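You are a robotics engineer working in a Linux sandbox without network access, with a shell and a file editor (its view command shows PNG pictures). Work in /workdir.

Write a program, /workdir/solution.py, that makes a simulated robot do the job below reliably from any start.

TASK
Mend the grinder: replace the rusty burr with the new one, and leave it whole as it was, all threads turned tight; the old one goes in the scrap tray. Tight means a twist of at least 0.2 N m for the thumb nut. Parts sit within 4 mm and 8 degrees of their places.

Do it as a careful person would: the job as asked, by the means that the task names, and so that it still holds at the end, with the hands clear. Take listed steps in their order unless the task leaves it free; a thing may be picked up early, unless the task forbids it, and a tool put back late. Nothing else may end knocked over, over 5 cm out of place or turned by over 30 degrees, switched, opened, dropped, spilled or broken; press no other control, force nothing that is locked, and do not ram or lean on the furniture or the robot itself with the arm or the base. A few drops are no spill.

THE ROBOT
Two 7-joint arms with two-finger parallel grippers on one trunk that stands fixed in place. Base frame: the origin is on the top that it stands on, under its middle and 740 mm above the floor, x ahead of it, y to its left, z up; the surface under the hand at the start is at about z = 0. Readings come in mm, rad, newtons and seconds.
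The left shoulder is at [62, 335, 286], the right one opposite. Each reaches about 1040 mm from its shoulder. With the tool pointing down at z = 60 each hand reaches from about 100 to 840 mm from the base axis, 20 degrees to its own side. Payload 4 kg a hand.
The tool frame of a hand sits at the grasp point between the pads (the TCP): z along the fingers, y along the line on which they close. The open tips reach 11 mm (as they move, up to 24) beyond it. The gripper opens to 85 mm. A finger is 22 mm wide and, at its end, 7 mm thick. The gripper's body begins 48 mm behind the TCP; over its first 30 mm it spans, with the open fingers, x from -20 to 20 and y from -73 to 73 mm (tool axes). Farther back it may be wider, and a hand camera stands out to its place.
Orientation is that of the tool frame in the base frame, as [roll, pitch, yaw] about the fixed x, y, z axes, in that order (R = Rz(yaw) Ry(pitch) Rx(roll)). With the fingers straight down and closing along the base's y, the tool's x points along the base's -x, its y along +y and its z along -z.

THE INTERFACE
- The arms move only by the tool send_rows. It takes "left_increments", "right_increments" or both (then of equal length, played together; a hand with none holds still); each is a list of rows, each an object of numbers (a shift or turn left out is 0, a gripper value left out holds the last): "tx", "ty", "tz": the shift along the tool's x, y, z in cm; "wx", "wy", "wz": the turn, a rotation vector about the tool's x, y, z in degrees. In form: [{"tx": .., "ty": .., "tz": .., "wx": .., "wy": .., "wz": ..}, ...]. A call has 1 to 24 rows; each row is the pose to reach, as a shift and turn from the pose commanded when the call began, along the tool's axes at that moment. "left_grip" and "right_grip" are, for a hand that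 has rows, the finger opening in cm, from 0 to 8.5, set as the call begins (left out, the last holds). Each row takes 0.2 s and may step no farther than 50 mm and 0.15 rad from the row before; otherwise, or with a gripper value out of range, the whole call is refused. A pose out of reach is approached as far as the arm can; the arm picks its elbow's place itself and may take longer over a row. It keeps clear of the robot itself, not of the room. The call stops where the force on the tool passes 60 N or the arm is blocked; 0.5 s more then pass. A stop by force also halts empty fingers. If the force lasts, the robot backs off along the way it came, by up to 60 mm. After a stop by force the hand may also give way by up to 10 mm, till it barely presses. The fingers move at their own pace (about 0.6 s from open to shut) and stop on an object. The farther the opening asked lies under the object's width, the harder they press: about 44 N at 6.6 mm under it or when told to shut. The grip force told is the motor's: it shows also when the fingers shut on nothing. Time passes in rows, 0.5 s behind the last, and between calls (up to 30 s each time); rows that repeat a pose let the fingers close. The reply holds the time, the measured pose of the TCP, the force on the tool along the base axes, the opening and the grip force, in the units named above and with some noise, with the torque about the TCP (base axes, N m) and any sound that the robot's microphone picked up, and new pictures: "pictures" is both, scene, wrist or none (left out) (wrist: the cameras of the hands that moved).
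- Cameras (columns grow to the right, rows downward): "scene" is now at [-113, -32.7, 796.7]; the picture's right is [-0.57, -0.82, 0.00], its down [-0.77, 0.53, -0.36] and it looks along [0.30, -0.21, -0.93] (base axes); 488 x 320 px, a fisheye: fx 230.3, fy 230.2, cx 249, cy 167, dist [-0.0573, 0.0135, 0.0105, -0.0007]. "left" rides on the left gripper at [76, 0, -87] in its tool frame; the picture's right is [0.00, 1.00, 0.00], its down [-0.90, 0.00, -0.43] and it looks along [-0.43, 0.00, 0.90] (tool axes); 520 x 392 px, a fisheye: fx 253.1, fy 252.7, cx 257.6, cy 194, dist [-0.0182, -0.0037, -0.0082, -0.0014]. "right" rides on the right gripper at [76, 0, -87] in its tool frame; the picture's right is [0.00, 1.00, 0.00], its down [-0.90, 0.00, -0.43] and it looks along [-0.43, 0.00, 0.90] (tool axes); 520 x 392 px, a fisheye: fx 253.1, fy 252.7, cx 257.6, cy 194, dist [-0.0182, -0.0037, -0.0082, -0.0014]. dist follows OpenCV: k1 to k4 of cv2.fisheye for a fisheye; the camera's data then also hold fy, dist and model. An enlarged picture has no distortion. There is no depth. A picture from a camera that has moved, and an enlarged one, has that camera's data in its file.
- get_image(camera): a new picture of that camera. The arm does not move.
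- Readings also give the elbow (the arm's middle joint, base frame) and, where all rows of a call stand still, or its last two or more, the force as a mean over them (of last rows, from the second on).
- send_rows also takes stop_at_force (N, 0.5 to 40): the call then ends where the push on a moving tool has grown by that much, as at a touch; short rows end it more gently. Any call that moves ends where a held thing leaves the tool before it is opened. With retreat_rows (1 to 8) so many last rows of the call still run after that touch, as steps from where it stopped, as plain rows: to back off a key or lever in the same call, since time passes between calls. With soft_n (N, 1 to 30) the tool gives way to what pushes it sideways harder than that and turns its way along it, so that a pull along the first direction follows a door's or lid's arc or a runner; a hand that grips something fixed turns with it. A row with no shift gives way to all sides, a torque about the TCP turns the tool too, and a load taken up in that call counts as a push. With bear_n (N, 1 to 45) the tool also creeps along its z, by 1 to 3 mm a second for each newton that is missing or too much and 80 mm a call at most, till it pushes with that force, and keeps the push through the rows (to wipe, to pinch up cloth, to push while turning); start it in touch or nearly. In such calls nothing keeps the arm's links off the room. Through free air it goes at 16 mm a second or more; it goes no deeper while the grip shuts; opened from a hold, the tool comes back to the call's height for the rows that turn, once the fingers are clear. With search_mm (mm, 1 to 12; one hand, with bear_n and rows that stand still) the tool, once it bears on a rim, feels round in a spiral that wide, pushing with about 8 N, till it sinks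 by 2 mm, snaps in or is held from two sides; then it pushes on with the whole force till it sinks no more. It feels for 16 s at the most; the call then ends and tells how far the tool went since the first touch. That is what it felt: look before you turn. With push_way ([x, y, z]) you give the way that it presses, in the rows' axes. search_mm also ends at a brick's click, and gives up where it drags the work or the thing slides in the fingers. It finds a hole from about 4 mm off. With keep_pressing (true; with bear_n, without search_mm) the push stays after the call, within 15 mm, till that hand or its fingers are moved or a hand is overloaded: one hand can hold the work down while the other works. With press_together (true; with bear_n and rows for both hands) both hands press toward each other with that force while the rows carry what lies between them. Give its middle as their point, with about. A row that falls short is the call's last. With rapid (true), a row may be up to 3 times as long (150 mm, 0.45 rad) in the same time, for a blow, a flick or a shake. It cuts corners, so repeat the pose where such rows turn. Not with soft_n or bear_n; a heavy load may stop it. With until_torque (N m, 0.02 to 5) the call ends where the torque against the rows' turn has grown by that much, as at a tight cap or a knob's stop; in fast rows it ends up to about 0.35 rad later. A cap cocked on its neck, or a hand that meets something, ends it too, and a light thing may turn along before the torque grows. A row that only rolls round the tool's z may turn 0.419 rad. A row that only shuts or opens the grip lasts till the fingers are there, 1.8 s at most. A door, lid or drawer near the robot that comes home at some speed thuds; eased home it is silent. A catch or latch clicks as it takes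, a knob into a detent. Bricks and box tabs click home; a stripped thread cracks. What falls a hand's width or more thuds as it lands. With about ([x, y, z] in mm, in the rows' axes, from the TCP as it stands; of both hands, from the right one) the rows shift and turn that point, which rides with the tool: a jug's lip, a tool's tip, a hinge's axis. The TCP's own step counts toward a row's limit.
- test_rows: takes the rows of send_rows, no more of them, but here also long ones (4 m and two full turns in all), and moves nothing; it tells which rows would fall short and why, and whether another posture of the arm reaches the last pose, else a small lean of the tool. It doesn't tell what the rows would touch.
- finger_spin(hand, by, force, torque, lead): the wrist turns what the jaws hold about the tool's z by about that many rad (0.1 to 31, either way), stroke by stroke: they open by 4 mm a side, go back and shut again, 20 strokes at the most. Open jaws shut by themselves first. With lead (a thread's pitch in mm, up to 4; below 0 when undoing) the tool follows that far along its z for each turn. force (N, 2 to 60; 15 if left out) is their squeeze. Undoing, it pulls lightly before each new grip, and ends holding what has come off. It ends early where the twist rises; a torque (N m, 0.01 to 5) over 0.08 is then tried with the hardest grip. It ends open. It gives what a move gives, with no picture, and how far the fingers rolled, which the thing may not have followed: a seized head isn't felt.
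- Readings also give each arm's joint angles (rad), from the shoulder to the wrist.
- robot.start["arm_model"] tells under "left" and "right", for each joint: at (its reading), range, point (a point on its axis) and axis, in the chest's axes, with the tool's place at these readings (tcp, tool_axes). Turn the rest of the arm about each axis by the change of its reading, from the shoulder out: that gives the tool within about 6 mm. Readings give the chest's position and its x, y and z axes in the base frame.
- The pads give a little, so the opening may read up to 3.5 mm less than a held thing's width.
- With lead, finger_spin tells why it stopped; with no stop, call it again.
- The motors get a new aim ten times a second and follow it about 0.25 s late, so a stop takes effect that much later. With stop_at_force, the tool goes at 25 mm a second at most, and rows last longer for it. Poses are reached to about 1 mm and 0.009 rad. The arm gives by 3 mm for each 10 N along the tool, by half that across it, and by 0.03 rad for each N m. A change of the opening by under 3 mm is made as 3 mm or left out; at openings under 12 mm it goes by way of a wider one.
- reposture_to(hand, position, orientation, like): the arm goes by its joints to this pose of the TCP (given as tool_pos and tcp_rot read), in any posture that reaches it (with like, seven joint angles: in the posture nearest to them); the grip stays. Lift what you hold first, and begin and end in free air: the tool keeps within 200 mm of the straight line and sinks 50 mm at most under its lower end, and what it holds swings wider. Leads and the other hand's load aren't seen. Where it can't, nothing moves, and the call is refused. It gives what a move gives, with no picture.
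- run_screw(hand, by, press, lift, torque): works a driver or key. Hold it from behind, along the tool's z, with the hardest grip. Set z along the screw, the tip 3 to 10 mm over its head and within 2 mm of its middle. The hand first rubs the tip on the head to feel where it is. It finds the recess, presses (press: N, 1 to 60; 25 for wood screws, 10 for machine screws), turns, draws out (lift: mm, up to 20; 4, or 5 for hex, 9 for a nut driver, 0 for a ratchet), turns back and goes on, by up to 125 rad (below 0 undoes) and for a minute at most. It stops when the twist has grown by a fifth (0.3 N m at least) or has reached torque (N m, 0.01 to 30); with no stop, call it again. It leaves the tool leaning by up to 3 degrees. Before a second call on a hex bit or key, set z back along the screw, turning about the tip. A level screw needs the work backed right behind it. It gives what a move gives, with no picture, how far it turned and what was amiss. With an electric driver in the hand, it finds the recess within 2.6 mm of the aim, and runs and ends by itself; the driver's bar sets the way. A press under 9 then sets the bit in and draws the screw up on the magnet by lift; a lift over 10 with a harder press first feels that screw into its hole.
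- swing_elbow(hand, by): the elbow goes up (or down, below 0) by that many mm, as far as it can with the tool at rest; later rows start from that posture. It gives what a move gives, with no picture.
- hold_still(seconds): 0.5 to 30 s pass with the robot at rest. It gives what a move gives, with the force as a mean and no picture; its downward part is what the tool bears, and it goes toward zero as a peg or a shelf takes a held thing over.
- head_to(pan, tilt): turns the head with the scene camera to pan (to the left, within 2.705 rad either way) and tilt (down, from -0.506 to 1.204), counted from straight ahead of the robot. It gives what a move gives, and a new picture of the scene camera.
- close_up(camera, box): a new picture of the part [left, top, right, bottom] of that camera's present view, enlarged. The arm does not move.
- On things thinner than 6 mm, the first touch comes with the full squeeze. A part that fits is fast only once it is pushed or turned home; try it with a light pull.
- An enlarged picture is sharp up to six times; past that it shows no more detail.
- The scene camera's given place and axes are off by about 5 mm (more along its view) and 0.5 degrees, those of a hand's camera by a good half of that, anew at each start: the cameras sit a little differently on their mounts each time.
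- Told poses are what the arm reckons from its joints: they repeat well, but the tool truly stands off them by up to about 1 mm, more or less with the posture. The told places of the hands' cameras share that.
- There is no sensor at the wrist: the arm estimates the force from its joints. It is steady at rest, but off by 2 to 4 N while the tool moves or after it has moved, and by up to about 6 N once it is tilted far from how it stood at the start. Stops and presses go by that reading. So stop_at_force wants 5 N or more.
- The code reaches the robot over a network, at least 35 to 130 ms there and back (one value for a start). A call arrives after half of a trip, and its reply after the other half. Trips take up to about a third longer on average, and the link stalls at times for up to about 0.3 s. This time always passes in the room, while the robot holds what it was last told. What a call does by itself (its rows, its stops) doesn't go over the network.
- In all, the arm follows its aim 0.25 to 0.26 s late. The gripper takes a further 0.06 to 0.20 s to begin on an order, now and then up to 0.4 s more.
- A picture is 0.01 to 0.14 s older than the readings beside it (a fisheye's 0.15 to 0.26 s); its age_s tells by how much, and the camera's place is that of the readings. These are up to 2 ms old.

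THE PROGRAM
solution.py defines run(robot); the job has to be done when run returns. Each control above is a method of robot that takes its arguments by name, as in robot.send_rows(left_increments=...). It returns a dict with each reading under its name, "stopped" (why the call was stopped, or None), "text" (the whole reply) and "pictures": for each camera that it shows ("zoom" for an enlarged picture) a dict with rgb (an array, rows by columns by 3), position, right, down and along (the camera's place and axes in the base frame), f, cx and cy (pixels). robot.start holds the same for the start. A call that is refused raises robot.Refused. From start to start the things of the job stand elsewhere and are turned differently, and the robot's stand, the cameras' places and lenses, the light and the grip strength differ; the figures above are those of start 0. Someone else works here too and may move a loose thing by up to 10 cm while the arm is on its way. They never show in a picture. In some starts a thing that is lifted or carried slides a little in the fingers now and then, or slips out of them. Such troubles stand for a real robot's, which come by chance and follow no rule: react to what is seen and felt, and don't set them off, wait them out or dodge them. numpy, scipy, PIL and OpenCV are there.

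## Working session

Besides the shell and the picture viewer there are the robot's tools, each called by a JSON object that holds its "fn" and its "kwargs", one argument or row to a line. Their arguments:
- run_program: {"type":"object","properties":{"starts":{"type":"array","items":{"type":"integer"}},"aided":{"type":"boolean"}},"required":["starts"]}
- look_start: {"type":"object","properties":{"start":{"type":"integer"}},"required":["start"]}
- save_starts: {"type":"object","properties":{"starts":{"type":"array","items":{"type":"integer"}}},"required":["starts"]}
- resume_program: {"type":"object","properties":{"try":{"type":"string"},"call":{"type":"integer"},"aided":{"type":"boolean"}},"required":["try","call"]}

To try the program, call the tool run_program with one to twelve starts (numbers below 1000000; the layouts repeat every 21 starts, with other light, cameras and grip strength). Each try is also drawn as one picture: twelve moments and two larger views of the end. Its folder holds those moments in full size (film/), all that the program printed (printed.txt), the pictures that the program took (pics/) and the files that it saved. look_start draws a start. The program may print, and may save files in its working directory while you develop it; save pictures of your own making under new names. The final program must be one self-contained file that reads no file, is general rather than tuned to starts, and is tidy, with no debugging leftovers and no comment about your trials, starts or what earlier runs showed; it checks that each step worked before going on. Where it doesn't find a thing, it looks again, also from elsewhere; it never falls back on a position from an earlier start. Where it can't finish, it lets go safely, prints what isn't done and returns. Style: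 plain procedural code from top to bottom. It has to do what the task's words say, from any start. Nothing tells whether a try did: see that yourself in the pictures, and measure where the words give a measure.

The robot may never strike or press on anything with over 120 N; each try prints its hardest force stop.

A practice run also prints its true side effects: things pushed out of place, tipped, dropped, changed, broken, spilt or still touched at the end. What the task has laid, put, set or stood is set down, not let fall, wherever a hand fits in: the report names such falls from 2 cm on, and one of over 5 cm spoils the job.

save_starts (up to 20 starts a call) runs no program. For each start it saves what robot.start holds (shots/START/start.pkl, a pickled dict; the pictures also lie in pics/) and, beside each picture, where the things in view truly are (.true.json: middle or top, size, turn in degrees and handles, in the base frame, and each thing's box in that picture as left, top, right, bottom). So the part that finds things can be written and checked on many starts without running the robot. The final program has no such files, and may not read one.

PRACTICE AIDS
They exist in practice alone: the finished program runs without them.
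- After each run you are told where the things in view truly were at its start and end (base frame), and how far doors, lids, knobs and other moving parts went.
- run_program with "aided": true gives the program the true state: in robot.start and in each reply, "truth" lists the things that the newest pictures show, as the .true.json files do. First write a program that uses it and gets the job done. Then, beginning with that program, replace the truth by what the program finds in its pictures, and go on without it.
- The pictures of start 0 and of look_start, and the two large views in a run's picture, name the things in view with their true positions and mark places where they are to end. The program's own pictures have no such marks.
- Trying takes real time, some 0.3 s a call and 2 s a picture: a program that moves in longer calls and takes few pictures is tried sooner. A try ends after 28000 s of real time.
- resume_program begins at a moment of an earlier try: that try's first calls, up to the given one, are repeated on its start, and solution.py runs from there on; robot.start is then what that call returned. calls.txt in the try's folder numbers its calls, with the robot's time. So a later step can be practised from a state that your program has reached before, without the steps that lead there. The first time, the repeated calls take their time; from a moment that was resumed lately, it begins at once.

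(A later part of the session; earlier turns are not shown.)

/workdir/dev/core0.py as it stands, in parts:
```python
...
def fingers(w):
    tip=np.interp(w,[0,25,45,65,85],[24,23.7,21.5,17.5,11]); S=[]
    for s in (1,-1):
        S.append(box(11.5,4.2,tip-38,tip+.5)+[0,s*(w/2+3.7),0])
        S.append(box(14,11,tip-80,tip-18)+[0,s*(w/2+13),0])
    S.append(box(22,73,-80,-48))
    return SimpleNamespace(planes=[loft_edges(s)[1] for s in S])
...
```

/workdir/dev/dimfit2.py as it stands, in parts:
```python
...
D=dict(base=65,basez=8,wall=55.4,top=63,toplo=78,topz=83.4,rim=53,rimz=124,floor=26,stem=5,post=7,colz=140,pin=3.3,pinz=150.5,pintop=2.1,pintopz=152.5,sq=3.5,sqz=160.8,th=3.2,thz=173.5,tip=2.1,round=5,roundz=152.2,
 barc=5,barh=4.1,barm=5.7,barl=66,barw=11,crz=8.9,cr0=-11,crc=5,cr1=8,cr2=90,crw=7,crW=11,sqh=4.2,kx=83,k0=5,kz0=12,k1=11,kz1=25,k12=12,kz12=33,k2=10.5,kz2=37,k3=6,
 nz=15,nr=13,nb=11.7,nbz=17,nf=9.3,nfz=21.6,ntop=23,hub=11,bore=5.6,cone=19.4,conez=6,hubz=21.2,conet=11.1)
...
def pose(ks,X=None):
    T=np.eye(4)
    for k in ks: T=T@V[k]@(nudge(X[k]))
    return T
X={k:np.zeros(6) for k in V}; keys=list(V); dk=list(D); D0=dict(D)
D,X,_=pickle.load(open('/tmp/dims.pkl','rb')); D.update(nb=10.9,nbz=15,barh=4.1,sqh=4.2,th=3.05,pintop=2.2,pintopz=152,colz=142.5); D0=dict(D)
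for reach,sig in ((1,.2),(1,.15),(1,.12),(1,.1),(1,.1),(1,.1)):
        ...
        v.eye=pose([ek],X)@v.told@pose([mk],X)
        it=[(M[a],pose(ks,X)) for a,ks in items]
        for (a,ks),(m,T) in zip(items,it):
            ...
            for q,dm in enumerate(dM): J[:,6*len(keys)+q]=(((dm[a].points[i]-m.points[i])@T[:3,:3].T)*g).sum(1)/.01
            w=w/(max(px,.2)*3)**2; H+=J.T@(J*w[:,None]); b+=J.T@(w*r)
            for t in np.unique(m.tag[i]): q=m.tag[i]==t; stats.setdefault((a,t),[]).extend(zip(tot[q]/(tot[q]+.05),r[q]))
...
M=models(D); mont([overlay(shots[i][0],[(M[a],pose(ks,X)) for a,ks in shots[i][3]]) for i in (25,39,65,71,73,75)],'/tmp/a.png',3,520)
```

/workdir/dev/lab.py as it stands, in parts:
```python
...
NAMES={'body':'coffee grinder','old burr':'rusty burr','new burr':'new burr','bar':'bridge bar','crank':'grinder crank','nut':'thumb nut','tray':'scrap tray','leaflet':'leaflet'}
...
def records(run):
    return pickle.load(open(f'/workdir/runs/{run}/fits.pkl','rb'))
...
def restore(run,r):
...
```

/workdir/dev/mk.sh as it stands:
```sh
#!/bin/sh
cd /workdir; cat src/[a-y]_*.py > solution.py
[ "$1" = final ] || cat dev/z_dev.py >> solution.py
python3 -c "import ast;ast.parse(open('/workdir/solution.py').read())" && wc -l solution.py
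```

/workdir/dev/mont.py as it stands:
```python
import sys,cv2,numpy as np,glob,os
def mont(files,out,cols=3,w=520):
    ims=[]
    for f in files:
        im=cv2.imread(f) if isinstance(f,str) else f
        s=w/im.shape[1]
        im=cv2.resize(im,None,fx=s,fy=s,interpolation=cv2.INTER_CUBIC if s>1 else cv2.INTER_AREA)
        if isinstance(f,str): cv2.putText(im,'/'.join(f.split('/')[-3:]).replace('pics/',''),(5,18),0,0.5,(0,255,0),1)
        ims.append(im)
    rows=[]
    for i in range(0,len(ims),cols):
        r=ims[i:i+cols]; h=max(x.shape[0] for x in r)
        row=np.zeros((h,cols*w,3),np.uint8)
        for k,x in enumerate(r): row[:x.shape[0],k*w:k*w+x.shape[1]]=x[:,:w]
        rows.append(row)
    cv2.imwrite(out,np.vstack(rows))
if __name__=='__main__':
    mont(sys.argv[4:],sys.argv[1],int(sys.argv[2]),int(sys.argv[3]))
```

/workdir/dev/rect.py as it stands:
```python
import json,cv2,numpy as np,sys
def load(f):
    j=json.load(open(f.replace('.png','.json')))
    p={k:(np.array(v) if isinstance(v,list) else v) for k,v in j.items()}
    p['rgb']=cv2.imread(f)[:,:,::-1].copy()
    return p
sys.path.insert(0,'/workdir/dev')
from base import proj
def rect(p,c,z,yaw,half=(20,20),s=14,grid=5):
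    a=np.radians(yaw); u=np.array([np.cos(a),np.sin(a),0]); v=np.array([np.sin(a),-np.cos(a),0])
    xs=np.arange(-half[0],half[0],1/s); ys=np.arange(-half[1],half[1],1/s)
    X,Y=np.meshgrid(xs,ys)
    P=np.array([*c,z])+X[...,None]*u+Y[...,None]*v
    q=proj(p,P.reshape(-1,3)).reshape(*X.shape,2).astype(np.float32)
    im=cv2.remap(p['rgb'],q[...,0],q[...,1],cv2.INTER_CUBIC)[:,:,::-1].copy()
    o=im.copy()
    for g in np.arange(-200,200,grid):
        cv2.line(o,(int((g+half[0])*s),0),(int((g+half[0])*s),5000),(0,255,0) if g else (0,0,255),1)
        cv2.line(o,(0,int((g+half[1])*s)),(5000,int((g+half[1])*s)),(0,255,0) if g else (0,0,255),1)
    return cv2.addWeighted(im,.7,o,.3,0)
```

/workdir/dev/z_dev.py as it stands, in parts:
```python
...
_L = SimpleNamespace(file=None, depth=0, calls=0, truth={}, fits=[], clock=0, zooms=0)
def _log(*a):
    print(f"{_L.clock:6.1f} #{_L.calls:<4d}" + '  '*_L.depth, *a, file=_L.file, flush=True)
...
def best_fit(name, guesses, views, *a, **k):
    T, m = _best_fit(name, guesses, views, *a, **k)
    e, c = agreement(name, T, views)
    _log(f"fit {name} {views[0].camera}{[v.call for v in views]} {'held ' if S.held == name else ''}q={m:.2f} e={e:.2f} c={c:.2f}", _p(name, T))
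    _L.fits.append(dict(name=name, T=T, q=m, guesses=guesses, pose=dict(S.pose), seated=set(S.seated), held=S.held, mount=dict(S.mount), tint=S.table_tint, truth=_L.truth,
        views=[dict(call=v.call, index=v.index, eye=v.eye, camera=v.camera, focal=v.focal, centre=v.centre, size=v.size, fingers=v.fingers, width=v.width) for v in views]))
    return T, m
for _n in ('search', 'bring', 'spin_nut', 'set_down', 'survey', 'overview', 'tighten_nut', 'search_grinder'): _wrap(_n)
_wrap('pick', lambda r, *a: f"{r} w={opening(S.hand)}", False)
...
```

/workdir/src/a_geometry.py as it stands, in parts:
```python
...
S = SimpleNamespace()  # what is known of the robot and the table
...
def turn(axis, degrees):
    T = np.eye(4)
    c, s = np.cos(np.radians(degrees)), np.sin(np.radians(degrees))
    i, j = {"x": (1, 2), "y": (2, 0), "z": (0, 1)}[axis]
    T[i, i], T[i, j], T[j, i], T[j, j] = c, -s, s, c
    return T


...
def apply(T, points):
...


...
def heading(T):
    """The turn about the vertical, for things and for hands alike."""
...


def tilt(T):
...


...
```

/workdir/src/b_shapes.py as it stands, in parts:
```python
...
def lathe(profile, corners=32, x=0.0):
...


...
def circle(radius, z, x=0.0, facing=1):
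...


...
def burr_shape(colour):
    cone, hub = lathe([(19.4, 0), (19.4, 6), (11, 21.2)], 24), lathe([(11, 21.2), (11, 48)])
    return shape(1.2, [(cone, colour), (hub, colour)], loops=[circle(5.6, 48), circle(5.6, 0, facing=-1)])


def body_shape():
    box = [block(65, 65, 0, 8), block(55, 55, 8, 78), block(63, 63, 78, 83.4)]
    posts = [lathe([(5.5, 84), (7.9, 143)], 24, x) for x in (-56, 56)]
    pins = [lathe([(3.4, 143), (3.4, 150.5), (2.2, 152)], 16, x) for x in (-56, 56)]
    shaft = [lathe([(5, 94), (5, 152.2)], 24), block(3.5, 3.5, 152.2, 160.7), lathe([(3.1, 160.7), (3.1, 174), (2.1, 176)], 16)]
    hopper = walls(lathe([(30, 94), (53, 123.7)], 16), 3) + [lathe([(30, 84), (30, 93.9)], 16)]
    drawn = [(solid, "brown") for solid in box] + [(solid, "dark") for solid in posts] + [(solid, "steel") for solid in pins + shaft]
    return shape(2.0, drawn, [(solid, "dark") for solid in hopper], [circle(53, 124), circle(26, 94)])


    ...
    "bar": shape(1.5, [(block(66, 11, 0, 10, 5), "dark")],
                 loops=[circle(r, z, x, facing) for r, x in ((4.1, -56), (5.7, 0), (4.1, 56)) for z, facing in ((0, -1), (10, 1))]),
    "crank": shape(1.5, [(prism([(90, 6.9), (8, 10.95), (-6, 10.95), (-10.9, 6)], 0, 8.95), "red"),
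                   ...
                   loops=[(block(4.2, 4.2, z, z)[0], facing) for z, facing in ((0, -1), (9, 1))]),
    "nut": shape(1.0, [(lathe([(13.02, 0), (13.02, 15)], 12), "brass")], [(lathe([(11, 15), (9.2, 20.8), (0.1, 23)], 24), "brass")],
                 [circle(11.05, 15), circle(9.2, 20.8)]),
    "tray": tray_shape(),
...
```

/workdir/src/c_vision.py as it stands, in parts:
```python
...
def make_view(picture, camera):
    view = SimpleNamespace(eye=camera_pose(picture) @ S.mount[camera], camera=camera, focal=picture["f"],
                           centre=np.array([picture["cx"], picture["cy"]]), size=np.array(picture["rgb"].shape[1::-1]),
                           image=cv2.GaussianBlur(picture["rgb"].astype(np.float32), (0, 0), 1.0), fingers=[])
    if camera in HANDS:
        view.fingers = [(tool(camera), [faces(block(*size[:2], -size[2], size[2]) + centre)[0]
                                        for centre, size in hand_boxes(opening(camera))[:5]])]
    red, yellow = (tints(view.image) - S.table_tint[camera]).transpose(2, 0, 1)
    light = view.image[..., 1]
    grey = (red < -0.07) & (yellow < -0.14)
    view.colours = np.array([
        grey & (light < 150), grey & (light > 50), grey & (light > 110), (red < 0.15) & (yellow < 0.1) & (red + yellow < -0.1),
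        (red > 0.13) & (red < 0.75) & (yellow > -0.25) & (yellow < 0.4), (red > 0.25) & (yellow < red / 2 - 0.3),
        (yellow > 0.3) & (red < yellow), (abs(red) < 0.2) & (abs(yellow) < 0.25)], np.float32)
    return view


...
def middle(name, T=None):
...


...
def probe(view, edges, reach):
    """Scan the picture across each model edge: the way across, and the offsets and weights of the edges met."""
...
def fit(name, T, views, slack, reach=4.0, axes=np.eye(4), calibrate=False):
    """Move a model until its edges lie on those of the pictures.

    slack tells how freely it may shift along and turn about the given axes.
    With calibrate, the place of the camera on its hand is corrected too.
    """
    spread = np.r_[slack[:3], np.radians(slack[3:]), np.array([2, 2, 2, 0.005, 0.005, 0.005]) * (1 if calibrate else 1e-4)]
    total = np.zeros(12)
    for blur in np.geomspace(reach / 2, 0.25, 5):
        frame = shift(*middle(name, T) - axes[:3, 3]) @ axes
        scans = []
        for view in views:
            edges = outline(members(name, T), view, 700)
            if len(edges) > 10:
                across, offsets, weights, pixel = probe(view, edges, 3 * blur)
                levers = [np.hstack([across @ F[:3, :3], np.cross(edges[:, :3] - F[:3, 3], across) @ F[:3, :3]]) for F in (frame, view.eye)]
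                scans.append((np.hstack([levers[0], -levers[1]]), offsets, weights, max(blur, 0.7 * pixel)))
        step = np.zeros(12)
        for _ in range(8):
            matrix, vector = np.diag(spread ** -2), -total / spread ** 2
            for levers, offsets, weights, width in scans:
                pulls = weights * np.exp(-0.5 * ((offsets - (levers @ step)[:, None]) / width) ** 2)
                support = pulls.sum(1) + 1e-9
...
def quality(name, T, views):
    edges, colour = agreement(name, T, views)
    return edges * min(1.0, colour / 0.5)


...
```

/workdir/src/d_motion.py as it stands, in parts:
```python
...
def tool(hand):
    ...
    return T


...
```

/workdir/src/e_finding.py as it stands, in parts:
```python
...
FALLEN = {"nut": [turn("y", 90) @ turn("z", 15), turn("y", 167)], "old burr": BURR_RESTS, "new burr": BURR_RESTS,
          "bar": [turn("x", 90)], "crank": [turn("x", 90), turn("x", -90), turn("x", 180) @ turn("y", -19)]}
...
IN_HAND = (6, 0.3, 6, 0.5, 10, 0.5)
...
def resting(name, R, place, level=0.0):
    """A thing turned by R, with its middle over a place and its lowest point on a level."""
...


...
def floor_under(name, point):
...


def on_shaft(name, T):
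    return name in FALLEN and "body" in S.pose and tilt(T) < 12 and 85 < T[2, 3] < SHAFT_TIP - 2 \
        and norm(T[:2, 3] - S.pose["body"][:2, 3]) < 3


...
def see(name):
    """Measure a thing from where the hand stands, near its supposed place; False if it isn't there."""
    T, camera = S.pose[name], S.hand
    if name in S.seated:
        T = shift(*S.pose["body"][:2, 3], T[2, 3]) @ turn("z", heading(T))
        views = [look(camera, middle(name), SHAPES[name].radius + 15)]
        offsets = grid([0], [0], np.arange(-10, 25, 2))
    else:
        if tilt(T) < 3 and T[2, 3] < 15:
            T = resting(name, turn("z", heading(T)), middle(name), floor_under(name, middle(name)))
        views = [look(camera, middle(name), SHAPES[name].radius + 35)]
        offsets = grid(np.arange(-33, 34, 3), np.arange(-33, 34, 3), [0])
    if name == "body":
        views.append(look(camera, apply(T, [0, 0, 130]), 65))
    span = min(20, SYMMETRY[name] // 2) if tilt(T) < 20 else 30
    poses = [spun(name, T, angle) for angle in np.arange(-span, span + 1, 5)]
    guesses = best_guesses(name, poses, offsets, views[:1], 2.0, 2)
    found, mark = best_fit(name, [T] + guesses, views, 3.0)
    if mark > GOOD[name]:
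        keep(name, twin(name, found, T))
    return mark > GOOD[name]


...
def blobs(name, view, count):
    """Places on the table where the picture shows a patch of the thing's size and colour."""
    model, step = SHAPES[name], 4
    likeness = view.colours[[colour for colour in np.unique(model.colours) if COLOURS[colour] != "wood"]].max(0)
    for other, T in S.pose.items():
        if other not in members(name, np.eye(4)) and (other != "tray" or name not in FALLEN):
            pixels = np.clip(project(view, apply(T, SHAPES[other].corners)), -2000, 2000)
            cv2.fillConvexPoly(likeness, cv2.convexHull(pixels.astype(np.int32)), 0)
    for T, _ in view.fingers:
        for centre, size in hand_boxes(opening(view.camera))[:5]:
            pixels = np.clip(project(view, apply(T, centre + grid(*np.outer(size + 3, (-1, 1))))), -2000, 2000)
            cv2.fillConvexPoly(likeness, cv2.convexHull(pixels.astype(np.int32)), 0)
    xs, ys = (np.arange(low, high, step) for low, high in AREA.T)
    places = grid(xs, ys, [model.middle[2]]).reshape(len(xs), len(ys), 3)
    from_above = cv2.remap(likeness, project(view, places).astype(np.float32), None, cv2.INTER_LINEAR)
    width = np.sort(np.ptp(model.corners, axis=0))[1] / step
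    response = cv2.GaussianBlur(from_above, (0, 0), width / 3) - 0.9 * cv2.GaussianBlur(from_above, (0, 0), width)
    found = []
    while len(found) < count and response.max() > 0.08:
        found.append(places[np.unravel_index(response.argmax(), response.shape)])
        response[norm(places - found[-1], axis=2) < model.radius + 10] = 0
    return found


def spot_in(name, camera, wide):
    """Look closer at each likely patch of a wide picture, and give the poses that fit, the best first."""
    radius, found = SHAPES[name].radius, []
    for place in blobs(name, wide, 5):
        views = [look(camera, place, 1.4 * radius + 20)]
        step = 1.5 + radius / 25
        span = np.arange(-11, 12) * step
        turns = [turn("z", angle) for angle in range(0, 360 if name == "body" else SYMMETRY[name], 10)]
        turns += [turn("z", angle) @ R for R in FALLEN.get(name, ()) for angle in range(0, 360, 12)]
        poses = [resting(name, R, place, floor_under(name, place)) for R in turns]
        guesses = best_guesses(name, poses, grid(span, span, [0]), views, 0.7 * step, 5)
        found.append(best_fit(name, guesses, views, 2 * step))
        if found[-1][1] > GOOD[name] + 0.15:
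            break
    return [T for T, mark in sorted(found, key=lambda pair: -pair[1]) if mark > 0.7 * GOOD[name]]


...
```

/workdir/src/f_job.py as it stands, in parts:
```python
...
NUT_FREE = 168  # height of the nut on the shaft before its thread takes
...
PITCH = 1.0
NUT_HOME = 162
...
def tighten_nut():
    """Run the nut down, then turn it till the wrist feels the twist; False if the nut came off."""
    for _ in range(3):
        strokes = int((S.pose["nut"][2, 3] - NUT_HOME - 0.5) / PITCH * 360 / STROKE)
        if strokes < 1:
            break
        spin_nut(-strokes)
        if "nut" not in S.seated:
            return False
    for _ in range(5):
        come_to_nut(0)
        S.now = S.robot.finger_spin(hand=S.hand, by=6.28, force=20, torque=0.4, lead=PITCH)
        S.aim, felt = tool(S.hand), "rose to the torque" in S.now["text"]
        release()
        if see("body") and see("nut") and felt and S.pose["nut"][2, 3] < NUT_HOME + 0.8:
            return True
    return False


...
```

```bash
cd /workdir/src; python3 - <<'E'
s=open('b_shapes.py').read()
s=s.replace("[(lathe([(11, 15), (9.2, 20.8), (0.1, 23)], 24), \"brass\")],","[(lathe([(11, 15), (9, 20), (0.1, 23)], 24), \"brass\")],").replace("[circle(11.05, 15), circle(9.2, 20.8)]","[circle(11, 15), circle(9, 20)]").replace("(13.02, 0), (13.02, 15)","(13, 0), (13, 15)")
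s=s.replace("((4.1, -56), (5.7, 0), (4.1, 56))","((4.25, -56), (5.75, 0), (4.25, 56))").replace("(3.4, 143), (3.4, 150.5), (2.2, 152)","(3.5, 143), (3.5, 150), (2.25, 152)").replace("(5, 152.2)","(5, 152)").replace("152.2, 160.7","152, 160.7").replace("(19.4, 0), (19.4, 6)","(19.5, 0), (19.5, 5.6)")
open('b_shapes.py','w').write(s)
s=open('c_vision.py').read()
s=s.replace("np.geomspace(reach / 2, 0.25, 5)","np.geomspace(reach / 2, 0.12, 6)").replace("probe(view, edges, 3 * blur)","probe(view, edges, 3 * blur + 0.3)")
open('c_vision.py','w').write(s)
E
cd ../dev; cat > t3.py <<'E'
exec(open('/workdir/dev/lab.py').read())
run=sys.argv[1]
for r in records(run):
    if r['views'][0]['camera']=='scene' or (len(sys.argv)>2 and r['name'] not in sys.argv[2:]): continue
    V=restore(run,r); n=r['name']; H=V[0].fingers[0][0]
    if r['held']==n: T,q=best_fit(n,r['guesses'],V,2.5,IN_HAND[:5]+(10,) if n=='nut' else IN_HAND,H); x=f"in hand {(inv(H)@T)[:3,3]} was {(inv(H)@r['T'])[:3,3]} tilt {180-tilt(inv(H)@T):.1f}"
    else: T,q=best_fit(n,r['guesses'],V,3.0); x=''
    t=r['truth'].get(NAMES[n])
    print(V[0].call,n,f"q {r['q']:.2f}->{q:.2f}",T[:3,3],'d',T[:3,3]-r['T'][:3,3],'true',t and middle(n,T)-t['centre'],x)
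E
python3 t3.py 015_start6 nut "new burr" bar
```

```text
42 nut q 0.82->0.84 [428.88 226.45 162.36] d [-0.31 -0.31  0.75] true [ 0.82 -0.6   0.86] 
88 nut q 0.80->0.79 [427.96 226.57 167.87] d [-0.03  0.17  0.34] true [-0.06 -0.41  0.37] 
95 nut q 0.85->0.88 [428.73 226.36 168.2 ] d [ 0.09 -0.    0.21] true [ 0.76 -0.66  0.7 ] 
102 nut q 0.81->0.84 [449.72 380.46  45.2 ] d [0.85 0.34 1.84] true [ 0.67 -0.61 -0.3 ] in hand [-0.65  0.15 27.2 ] was [-1.57  0.17 29.03] tilt 0.3
107 nut q 0.80->0.84 [451.29 381.03  -0.  ] d [-0.   -0.01  0.  ] true [ 0.29  0.03 -0.5 ] 
133 bar q 0.78->0.77 [428.73 226.35 142.62] d [-0.   -0.01 -0.  ] true [-0.24 -0.67 -0.39] 
140 bar q 0.81->0.79 [290.23 400.68  44.8 ] d [0.   0.   0.06] true [ 0.21 -0.32 -1.2 ] in hand [ 0.44 -0.59 25.4 ] was [ 0.45 -0.59 25.46] tilt 0.2
145 bar q 0.77->0.74 [290.59 400.13  -0.  ] d [ 0.01 -0.01 -0.  ] true [ 0.59 -0.87 -0.  ] 
170 new burr q 0.44->0.43 [212.38  49.9   -0.  ] d [-0.    0.01 -0.  ] true [ 0.38 -0.1  -0.  ] 
175 new burr q 0.44->0.44 [212.33  50.67  -0.  ] d [-0.01  0.   -0.  ] true [ 0.33  0.67 -0.  ] 
182 new burr q 0.56->0.56 [429.4  227.01 197.63] d [-0.23  0.09 -0.1 ] true [ 0.32  0.2  -0.37] in hand [ 1.08  0.16 54.97] was [ 1.33  0.2  54.87] tilt 0.6
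191 new burr q 0.61->0.61 [428.72 226.95  94.18] d [-0.08  0.21  0.09] true [-0.03 -0.19  0.17] in hand [ 0.67  0.13 54.52] was [ 0.81  0.31 54.61] tilt 0.2
196 new burr q 0.59->0.58 [429.05 227.06  94.19] d [-0.13  0.15  0.08] true [0.15 0.03 0.19] 
201 bar q 0.80->0.78 [290.52 399.88  -0.  ] d [-0.  0. -0.] true [ 0.52 -1.12 -0.  ] 
208 bar q 0.67->0.65 [429.97 227.24 197.46] d [ 0.01  0.06 -0.17] true [-0.01 -0.82 -0.54] in hand [ 0.23 -0.65 27.04] was [ 0.29 -0.65 26.86] tilt 0.6
216 bar q 0.69->0.68 [428.16 226.48 142.33] d [-0.01 -0.06  0.04] true [ 0.15 -0.55 -0.67] in hand [ 0.08 -0.39 26.57] was [ 0.02 -0.38 26.61] tilt 0.7
221 bar q 0.77->0.75 [428.15 226.63 142.64] d [ 0.   -0.   -0.03] true [ 0.14 -0.39 -0.36] 
251 nut q 0.80->0.85 [451.37 380.65   0.  ] d [-0.01 -0.01  0.  ] true [ 0.37 -0.35 -0.5 ] 
258 nut q 0.77->0.81 [428.34 227.51 198.72] d [ 0.75 -0.41  1.62] true [ 0.35 -0.46  0.22] in hand [-0.06  0.06 27.18] was [-0.91  0.1  28.8 ] tilt 0.3
264 nut q 0.79->0.82 [428.72 226.57 167.95] d [ 0.69 -0.38  1.55] true [-0.25 -0.45  0.45] in hand [-0.28 -0.08 27.55] was [-1.06 -0.05 29.1 ] tilt 0.4
269 nut q 0.75->0.75 [428.83 226.47 168.52] d [ 0.18 -0.11  0.41] true [-0.14 -0.57  1.02] 
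274 nut q 0.78->0.77 [428.43 227.06 168.33] d [-0.05  0.22  0.44] true [-0.6   0.08  0.83] 
312 nut q 0.80->0.83 [429.76 227.24 163.08] d [-0.42 -0.39  1.04] true [ 0.73 -0.82  0.58] 
317 nut q 0.79->0.81 [430.34 227.47 162.94] d [ 0.19 -0.05  0.35] true [ 1.36 -0.54  0.44] 
325 nut q 0.78->0.78 [429.79 227.27 162.75] d [-0.09 -0.22  0.46] true [ 0.75 -0.78  1.25] 
```

```bash
cd /workdir/dev; python3 - <<'E'
s=open('dimfit2.py').read()
s=s.replace("D0=dict(D)\nfor reach","D.update(du=0,dv=0,nf=9,nfz=20); dk=list(D); D0=dict(D)\nfor v,*_ in shots: v.c0=v.centre.copy()\nfor reach")
s=s.replace("        it=[(M[a],pose(ks,X))","        v.centre=v.c0+[D['du'],D['dv']]\n        it=[(M[a],pose(ks,X))")
s=s.replace("            w=w/(max(px","            dep=apply(np.linalg.inv(v.eye),P)[:,2]/v.f; J[:,-2]=g@v.eye[:3,0]*dep; J[:,-1]=g@v.eye[:3,1]*dep\n            w=w/(max(px")
open('dimfit3.py','w').write(s)
E
python3 dimfit3.py | sed 's/.*nz=/nz=/'
```

```text
nz=14.98(0.09) nr=13.06(0.01) nb=11.02(0.02) nbz=14.95(0.10) nf=9.04(0.02) nfz=19.93(0.09) ntop=23.00(1.50) hub=11.03(0.03) bore=5.62(0.11) cone=19.57(0.04) conez=5.68(0.31) hubz=21.13(0.18) conet=11.08(0.05) du=-0.42(0.04) dv=-0.40(0.05)
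s2M [1.47 1.46 2.  ] [ 0.08 -0.08 -0.08]
s2G [ 2.0473e+02  1.0863e+02 -1.0000e-02] [-1.000e-02 -1.000e-02 -8.536e+01]
s6M [-2.01 -2.08  1.33] [-0.04 -0.16 -0.1 ]
s6G [4.2885e+02 2.2687e+02 3.0000e-02] [ 1.0000e-02  0.0000e+00 -1.0573e+02]
s13M [0.97 2.28 1.27] [-0.12 -0.3   0.04]
s13G [4.0402e+02 5.5880e+01 1.0000e-02] [ 0.000e+00 -1.000e-02 -9.063e+01]
s0M [-1.16  0.76 -3.32] [-0.16  0.37  0.2 ]
s0G [259.67 123.98   0.  ] [-1.000e-02  0.000e+00 -9.757e+01]
view offsets [0.14737277 0.15480888 0.13731725]
```

```bash
cd /workdir/src; python3 - <<'E'
def sub(f,*pairs):
    s=open(f).read()
    for a,b in pairs:
        assert a in s,(f,a); s=s.replace(a,b)
    open(f,'w').write(s)
sub('c_vision.py',('centre=np.array([picture["cx"], picture["cy"]]),','centre=np.array([picture["cx"], picture["cy"]]) - 0.5,'),('colour / 0.5','colour / 0.35'))
sub('e_finding.py',('''    found = []
    while len(found) < count and response.max() > 0.08:''','''    response[norm(places[..., :2], axis=2) < 115] = 0
    found = []
    while len(found) < count and response.max() > 0.08:'''),
('''        turns += [turn("z", angle) @ R for R in FALLEN.get(name, ()) for angle in range(0, 360, 12)]''','''        if name in S.last_seen:
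            turns += [turn("z", angle) @ R for R in FALLEN[name] for angle in range(0, 360, 12)]'''),
('''        if tilt(T) < 3 and T[2, 3] < 15:
            T = resting(name, turn("z", heading(T)), middle(name), floor_under(name, middle(name)))
''','''        T = levelled(name, T)
'''),
('''    return [T for T, mark in sorted(found''','''    return [levelled(name, T) for T, mark in sorted(found'''),
('''def on_shaft(name, T):''','''def levelled(name, T):
    """A pose that is nearly upright on the table or in the tray, made exactly so."""
    if tilt(T) > 5 or T[2, 3] > 15:
        return T
    return resting(name, turn("z", heading(T)), middle(name, T), floor_under(name, middle(name, T)))


def on_shaft(name, T):'''))
sub('f_job.py',('''int((S.pose["nut"][2, 3] - NUT_HOME - 0.5) / PITCH''','''int((min(S.pose["nut"][2, 3] - 0.5, NUT_FREE) - NUT_HOME - 0.5) / PITCH'''),
("        if strokes < 1:\n","        if strokes < 2:\n"),("NUT_HOME + 0.8","NUT_HOME + 1.5"))
sub('../dev/z_dev.py',("for _n in ('search',","""_feel = feel
def feel(T, *a, **k):
    r = _feel(T, *a, **k)
    if _L.depth and S.held: _log('feel', r, 'aim', np.round(T[:3,3],1).tolist(), 'off', np.round(tool(S.hand)[:3,3]-T[:3,3],2).tolist(), 'F', S.now['left_contact_force'])
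    return r
for _n in ('search',"""))
E
cd ..; dev/mk.sh
```

```text
1294 solution.py
```

{"fn": "run_program", "kwargs": {
  "starts": [0,1,2,3,4,5,7,8,9,10],
  "aided": true
}}

```text
start 0: the program ran to its end; ended at 788 s after 1940 calls; force stops 0; side effects: none; picture: runs/016_start0/film.png
truly, at the start (base frame, mm): coffee grinder middle [257.0, 125.0, 88.0], turned -97.0 degrees; new burr middle [398.0, 189.0, 24.0], turned 90.0 degrees; bridge bar middle [260.0, 124.0, 148.0], turned -97.0 degrees; grinder crank middle [255.0, 83.0, 174.0], turned -97.0 degrees; thumb nut middle [260.0, 124.0, 173.0], turned -97.0 degrees; rusty burr middle [260.0, 124.0, 118.0], turned -97.0 degrees; scrap top [319.0, -162.0, 4.0], turned -68.0 degrees; leaflet middle [572.0, -44.0, 133.0], turned -82.0 degrees; scrap tray middle [319.0, -162.0, 13.0], turned -68.0 degrees
truly, at the end (base frame, mm): coffee grinder middle [257.0, 125.0, 88.0], turned -97.0 degrees; new burr middle [260.0, 124.0, 118.0], turned 73.0 degrees; bridge bar middle [259.0, 125.0, 148.0], turned -98.0 degrees; grinder crank middle [254.0, 83.0, 173.0], turned -98.0 degrees; thumb nut middle [260.0, 125.0, 173.0], turned 131.0 degrees; rusty burr middle [319.0, -163.0, 28.0], turned -121.0 degrees; scrap top [319.0, -162.0, 4.0], turned -68.0 degrees; scrap tray middle [319.0, -162.0, 13.0], turned -68.0 degrees
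Done.

start 1: the program ran to its end; ended at 526 s after 354 calls; force stops 0; side effects: none; picture: runs/016_start1/film.png
truly, at the start (base frame, mm): coffee grinder middle [293.0, -6.0, 88.0], turned 57.0 degrees; new burr middle [404.0, -174.0, 24.0], turned 126.0 degrees; bridge bar middle [290.0, -4.0, 148.0], turned 57.0 degrees; grinder crank middle [313.0, 31.0, 174.0], turned 57.0 degrees; thumb nut middle [290.0, -4.0, 173.0], turned 57.0 degrees; rusty burr middle [290.0, -4.0, 118.0], turned 57.0 degrees; scrap top [552.0, 92.0, 4.0], turned 11.0 degrees; leaflet middle [575.0, 270.0, 133.0], turned -1.0 degrees; scrap tray middle [552.0, 92.0, 13.0], turned 11.0 degrees
truly, at the end (base frame, mm): coffee grinder middle [293.0, -6.0, 88.0], turned 56.0 degrees; new burr middle [289.0, -5.0, 118.0], turned 135.0 degrees; bridge bar middle [290.0, -5.0, 148.0], turned 56.0 degrees; grinder crank middle [313.0, 31.0, 173.0], turned 57.0 degrees; thumb nut middle [290.0, -4.0, 173.0], turned -82.0 degrees; rusty burr middle [564.0, 90.0, 28.0], turned 84.0 degrees; scrap top [552.0, 92.0, 4.0], turned 11.0 degrees; leaflet middle [575.0, 270.0, 133.0], turned -1.0 degrees
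Done.

start 2: the program ran to its end; ended at 604 s after 409 calls; force stops 0; side effects: none; picture: runs/016_start2/film.png
truly, at the start (base frame, mm): coffee grinder middle [201.0, 109.0, 88.0], turned -85.0 degrees; new burr middle [356.0, 65.0, 24.0], turned 107.0 degrees; bridge bar middle [204.0, 109.0, 148.0], turned -85.0 degrees; grinder crank middle [208.0, 67.0, 174.0], turned -85.0 degrees; thumb nut middle [204.0, 109.0, 173.0], turned -85.0 degrees; rusty burr middle [204.0, 109.0, 118.0], turned -85.0 degrees; scrap top [352.0, -128.0, 4.0], turned -176.0 degrees; scrap tray middle [352.0, -128.0, 13.0], turned -176.0 degrees; leaflet middle [623.0, 19.0, 133.0], turned -80.0 degrees
truly, at the end (base frame, mm): coffee grinder middle [201.0, 109.0, 88.0], turned -85.0 degrees; new burr middle [205.0, 110.0, 118.0], turned 80.0 degrees; bridge bar middle [204.0, 109.0, 148.0], turned -85.0 degrees; grinder crank middle [207.0, 68.0, 173.0], turned -86.0 degrees; thumb nut middle [204.0, 110.0, 173.0], turned 137.0 degrees; rusty burr middle [347.0, -135.0, 28.0], turned -85.0 degrees; scrap top [352.0, -128.0, 4.0], turned -176.0 degrees
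Done.

start 3: the program ran to its end; ended at 612 s after 381 calls; force stops 0; side effects: none; picture: runs/016_start3/film.png
truly, at the start (base frame, mm): coffee grinder middle [195.0, 154.0, 88.0], turned -113.0 degrees; new burr middle [373.0, 70.0, 24.0], turned -101.0 degrees; bridge bar middle [198.0, 153.0, 148.0], turned -113.0 degrees; grinder crank middle [181.0, 114.0, 174.0], turned -113.0 degrees; thumb nut middle [198.0, 153.0, 173.0], turned -113.0 degrees; rusty burr middle [198.0, 153.0, 118.0], turned -113.0 degrees; scrap top [230.0, -113.0, 4.0], turned 155.0 degrees; leaflet middle [602.0, -153.0, 133.0], turned -81.0 degrees; scrap tray middle [230.0, -113.0, 13.0], turned 155.0 degrees
truly, at the end (base frame, mm): coffee grinder middle [194.0, 154.0, 88.0], turned -113.0 degrees; new burr middle [198.0, 154.0, 118.0], turned -120.0 degrees; bridge bar middle [197.0, 153.0, 148.0], turned -113.0 degrees; grinder crank middle [214.0, 192.0, 173.0], turned 68.0 degrees; thumb nut middle [198.0, 153.0, 173.0], turned 119.0 degrees; rusty burr middle [227.0, -115.0, 28.0], turned -137.0 degrees; scrap top [230.0, -113.0, 4.0], turned 155.0 degrees
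Done.

start 4: the program ran to its end; ended at 83 s after 122 calls; force stops 0; side effects: none; picture: runs/016_start4/film.png
truly, at the start (base frame, mm): coffee grinder middle [245.0, 115.0, 88.0], turned -81.0 degrees; new burr middle [464.0, 155.0, 24.0], turned -59.0 degrees; bridge bar middle [248.0, 116.0, 148.0], turned -81.0 degrees; grinder crank middle [255.0, 74.0, 174.0], turned -81.0 degrees; thumb nut middle [248.0, 116.0, 173.0], turned -81.0 degrees; rusty burr middle [248.0, 116.0, 118.0], turned -81.0 degrees; scrap top [448.0, 9.0, 4.0], turned 89.0 degrees; scrap tray middle [448.0, 9.0, 13.0], turned 89.0 degrees; leaflet middle [652.0, -109.0, 133.0], turned -98.0 degrees
truly, at the end (base frame, mm): coffee grinder middle [245.0, 115.0, 88.0], turned -81.0 degrees; new burr middle [464.0, 155.0, 24.0], turned -59.0 degrees; bridge bar middle [248.0, 116.0, 148.0], turned -81.0 degrees; grinder crank middle [255.0, 74.0, 174.0], turned -81.0 degrees; thumb nut middle [248.0, 116.0, 173.0], turned -81.0 degrees; rusty burr middle [248.0, 116.0, 118.0], turned -81.0 degrees; scrap top [448.0, 9.0, 4.0], turned 89.0 degrees
Not done: the new burr could not be found

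start 5: the program ran to its end; ended at 73 s after 109 calls; force stops 0; side effects: none; picture: runs/016_start5/film.png
truly, at the start (base frame, mm): coffee grinder middle [320.0, 172.0, 88.0], turned -43.0 degrees; new burr middle [134.0, 21.0, 24.0], turned -26.0 degrees; bridge bar middle [322.0, 175.0, 148.0], turned -43.0 degrees; grinder crank middle [353.0, 146.0, 174.0], turned -43.0 degrees; thumb nut middle [322.0, 175.0, 173.0], turned -43.0 degrees; rusty burr middle [322.0, 175.0, 118.0], turned -43.0 degrees; scrap top [360.0, -219.0, 4.0], turned -74.0 degrees; leaflet middle [674.0, -103.0, 133.0], turned -86.0 degrees; scrap tray middle [360.0, -219.0, 13.0], turned -74.0 degrees
truly, at the end (base frame, mm): coffee grinder middle [320.0, 172.0, 88.0], turned -43.0 degrees; new burr middle [134.0, 21.0, 24.0], turned -26.0 degrees; bridge bar middle [322.0, 175.0, 148.0], turned -43.0 degrees; grinder crank middle [353.0, 146.0, 174.0], turned -43.0 degrees; thumb nut middle [322.0, 175.0, 173.0], turned -43.0 degrees; rusty burr middle [322.0, 175.0, 118.0], turned -43.0 degrees; scrap top [360.0, -219.0, 4.0], turned -74.0 degrees; scrap tray middle [360.0, -219.0, 13.0], turned -74.0 degrees
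Not done: the new burr could not be found

start 7: the program ran to its end; ended at 288 s after 369 calls; force stops 0; side effects: none; picture: runs/016_start7/film.png
truly, at the start (base frame, mm): coffee grinder middle [287.0, 228.0, 88.0], turned -89.0 degrees; new burr middle [140.0, 5.0, 24.0], turned -40.0 degrees; bridge bar middle [291.0, 228.0, 148.0], turned -89.0 degrees; grinder crank middle [292.0, 186.0, 174.0], turned -89.0 degrees; thumb nut middle [291.0, 228.0, 173.0], turned -89.0 degrees; rusty burr middle [291.0, 228.0, 118.0], turned -89.0 degrees; scrap top [286.0, -97.0, 4.0], turned -27.0 degrees; leaflet middle [573.0, -54.0, 133.0], turned -76.0 degrees; scrap tray middle [286.0, -97.0, 13.0], turned -27.0 degrees
truly, at the end (base frame, mm): coffee grinder middle [287.0, 228.0, 88.0], turned -89.0 degrees; new burr middle [140.0, 5.0, 24.0], turned -40.0 degrees; bridge bar middle [432.0, 400.0, 5.0], turned -51.0 degrees; grinder crank middle [410.0, 60.0, 21.0], turned -99.0 degrees; thumb nut middle [450.0, 239.0, 12.0], turned 150.0 degrees; rusty burr middle [283.0, -101.0, 28.0], turned -128.0 degrees; scrap top [286.0, -97.0, 4.0], turned -27.0 degrees; leaflet middle [579.0, -55.0, 133.0], turned -78.0 degrees
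Not done: the new burr could not be brought to the shaft

start 8: the program ran to its end; ended at 104 s after 239 calls; force stops 0; side effects: none; picture: runs/016_start8/film.png
truly, at the start (base frame, mm): coffee grinder middle [305.0, 162.0, 88.0], turned -77.0 degrees; new burr middle [286.0, -31.0, 24.0], turned -17.0 degrees; bridge bar middle [308.0, 163.0, 148.0], turned -77.0 degrees; grinder crank middle [318.0, 122.0, 174.0], turned -77.0 degrees; thumb nut middle [308.0, 163.0, 173.0], turned -77.0 degrees; rusty burr middle [308.0, 163.0, 118.0], turned -77.0 degrees; scrap top [285.0, -158.0, 4.0], turned 99.0 degrees; leaflet middle [598.0, -159.0, 133.0], turned -86.0 degrees; scrap tray middle [285.0, -158.0, 13.0], turned 99.0 degrees
truly, at the end (base frame, mm): coffee grinder middle [305.0, 162.0, 88.0], turned -77.0 degrees; new burr middle [286.0, -31.0, 24.0], turned -17.0 degrees; bridge bar middle [308.0, 163.0, 148.0], turned -77.0 degrees; grinder crank middle [318.0, 122.0, 174.0], turned -77.0 degrees; thumb nut middle [308.0, 163.0, 173.0], turned -77.0 degrees; rusty burr middle [308.0, 163.0, 118.0], turned -77.0 degrees; scrap top [285.0, -158.0, 4.0], turned 99.0 degrees; leaflet middle [598.0, -159.0, 133.0], turned -86.0 degrees
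Not done: the new burr could not be found

start 9: the program ran to its end; ended at 93 s after 134 calls; force stops 0; side effects: none; picture: runs/016_start9/film.png
truly, at the start (base frame, mm): coffee grinder middle [279.0, 253.0, 88.0], turned -35.0 degrees; new burr middle [88.0, 229.0, 24.0], turned -10.0 degrees; bridge bar middle [281.0, 255.0, 148.0], turned -35.0 degrees; grinder crank middle [315.0, 231.0, 174.0], turned -35.0 degrees; thumb nut middle [281.0, 255.0, 173.0], turned -35.0 degrees; rusty burr middle [281.0, 255.0, 118.0], turned -35.0 degrees; scrap top [163.0, -21.0, 4.0], turned -135.0 degrees; leaflet middle [431.0, -74.0, 133.0], turned -95.0 degrees; scrap tray middle [163.0, -21.0, 13.0], turned -135.0 degrees
truly, at the end (base frame, mm): coffee grinder middle [279.0, 253.0, 88.0], turned -35.0 degrees; new burr middle [88.0, 229.0, 24.0], turned -10.0 degrees; bridge bar middle [281.0, 255.0, 148.0], turned -35.0 degrees; grinder crank middle [315.0, 231.0, 174.0], turned -35.0 degrees; thumb nut middle [281.0, 255.0, 173.0], turned -35.0 degrees; rusty burr middle [281.0, 255.0, 118.0], turned -35.0 degrees; scrap top [163.0, -21.0, 4.0], turned -135.0 degrees; leaflet middle [431.0, -74.0, 133.0], turned -95.0 degrees
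Not done: the new burr could not be found

start 10: the program ran to its end; ended at 786 s after 2156 calls; force stops 0; side effects: none; picture: runs/016_start10/film.png
truly, at the start (base frame, mm): coffee grinder middle [302.0, 198.0, 88.0], turned -82.0 degrees; new burr middle [158.0, 64.0, 24.0], turned -76.0 degrees; bridge bar middle [305.0, 199.0, 148.0], turned -82.0 degrees; grinder crank middle [311.0, 157.0, 174.0], turned -82.0 degrees; thumb nut middle [305.0, 199.0, 173.0], turned -82.0 degrees; rusty burr middle [305.0, 199.0, 118.0], turned -82.0 degrees; scrap top [304.0, -161.0, 4.0], turned -84.0 degrees; leaflet middle [506.0, -1.0, 133.0], turned -89.0 degrees; scrap tray middle [304.0, -161.0, 13.0], turned -84.0 degrees
truly, at the end (base frame, mm): coffee grinder middle [302.0, 199.0, 88.0], turned -83.0 degrees; new burr middle [306.0, 200.0, 118.0], turned -118.0 degrees; bridge bar middle [305.0, 200.0, 148.0], turned -83.0 degrees; grinder crank middle [310.0, 158.0, 173.0], turned -84.0 degrees; thumb nut middle [305.0, 200.0, 173.0], turned 136.0 degrees; rusty burr middle [304.0, -157.0, 28.0], turned -30.0 degrees; scrap top [304.0, -161.0, 4.0], turned -84.0 degrees
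Done.
```

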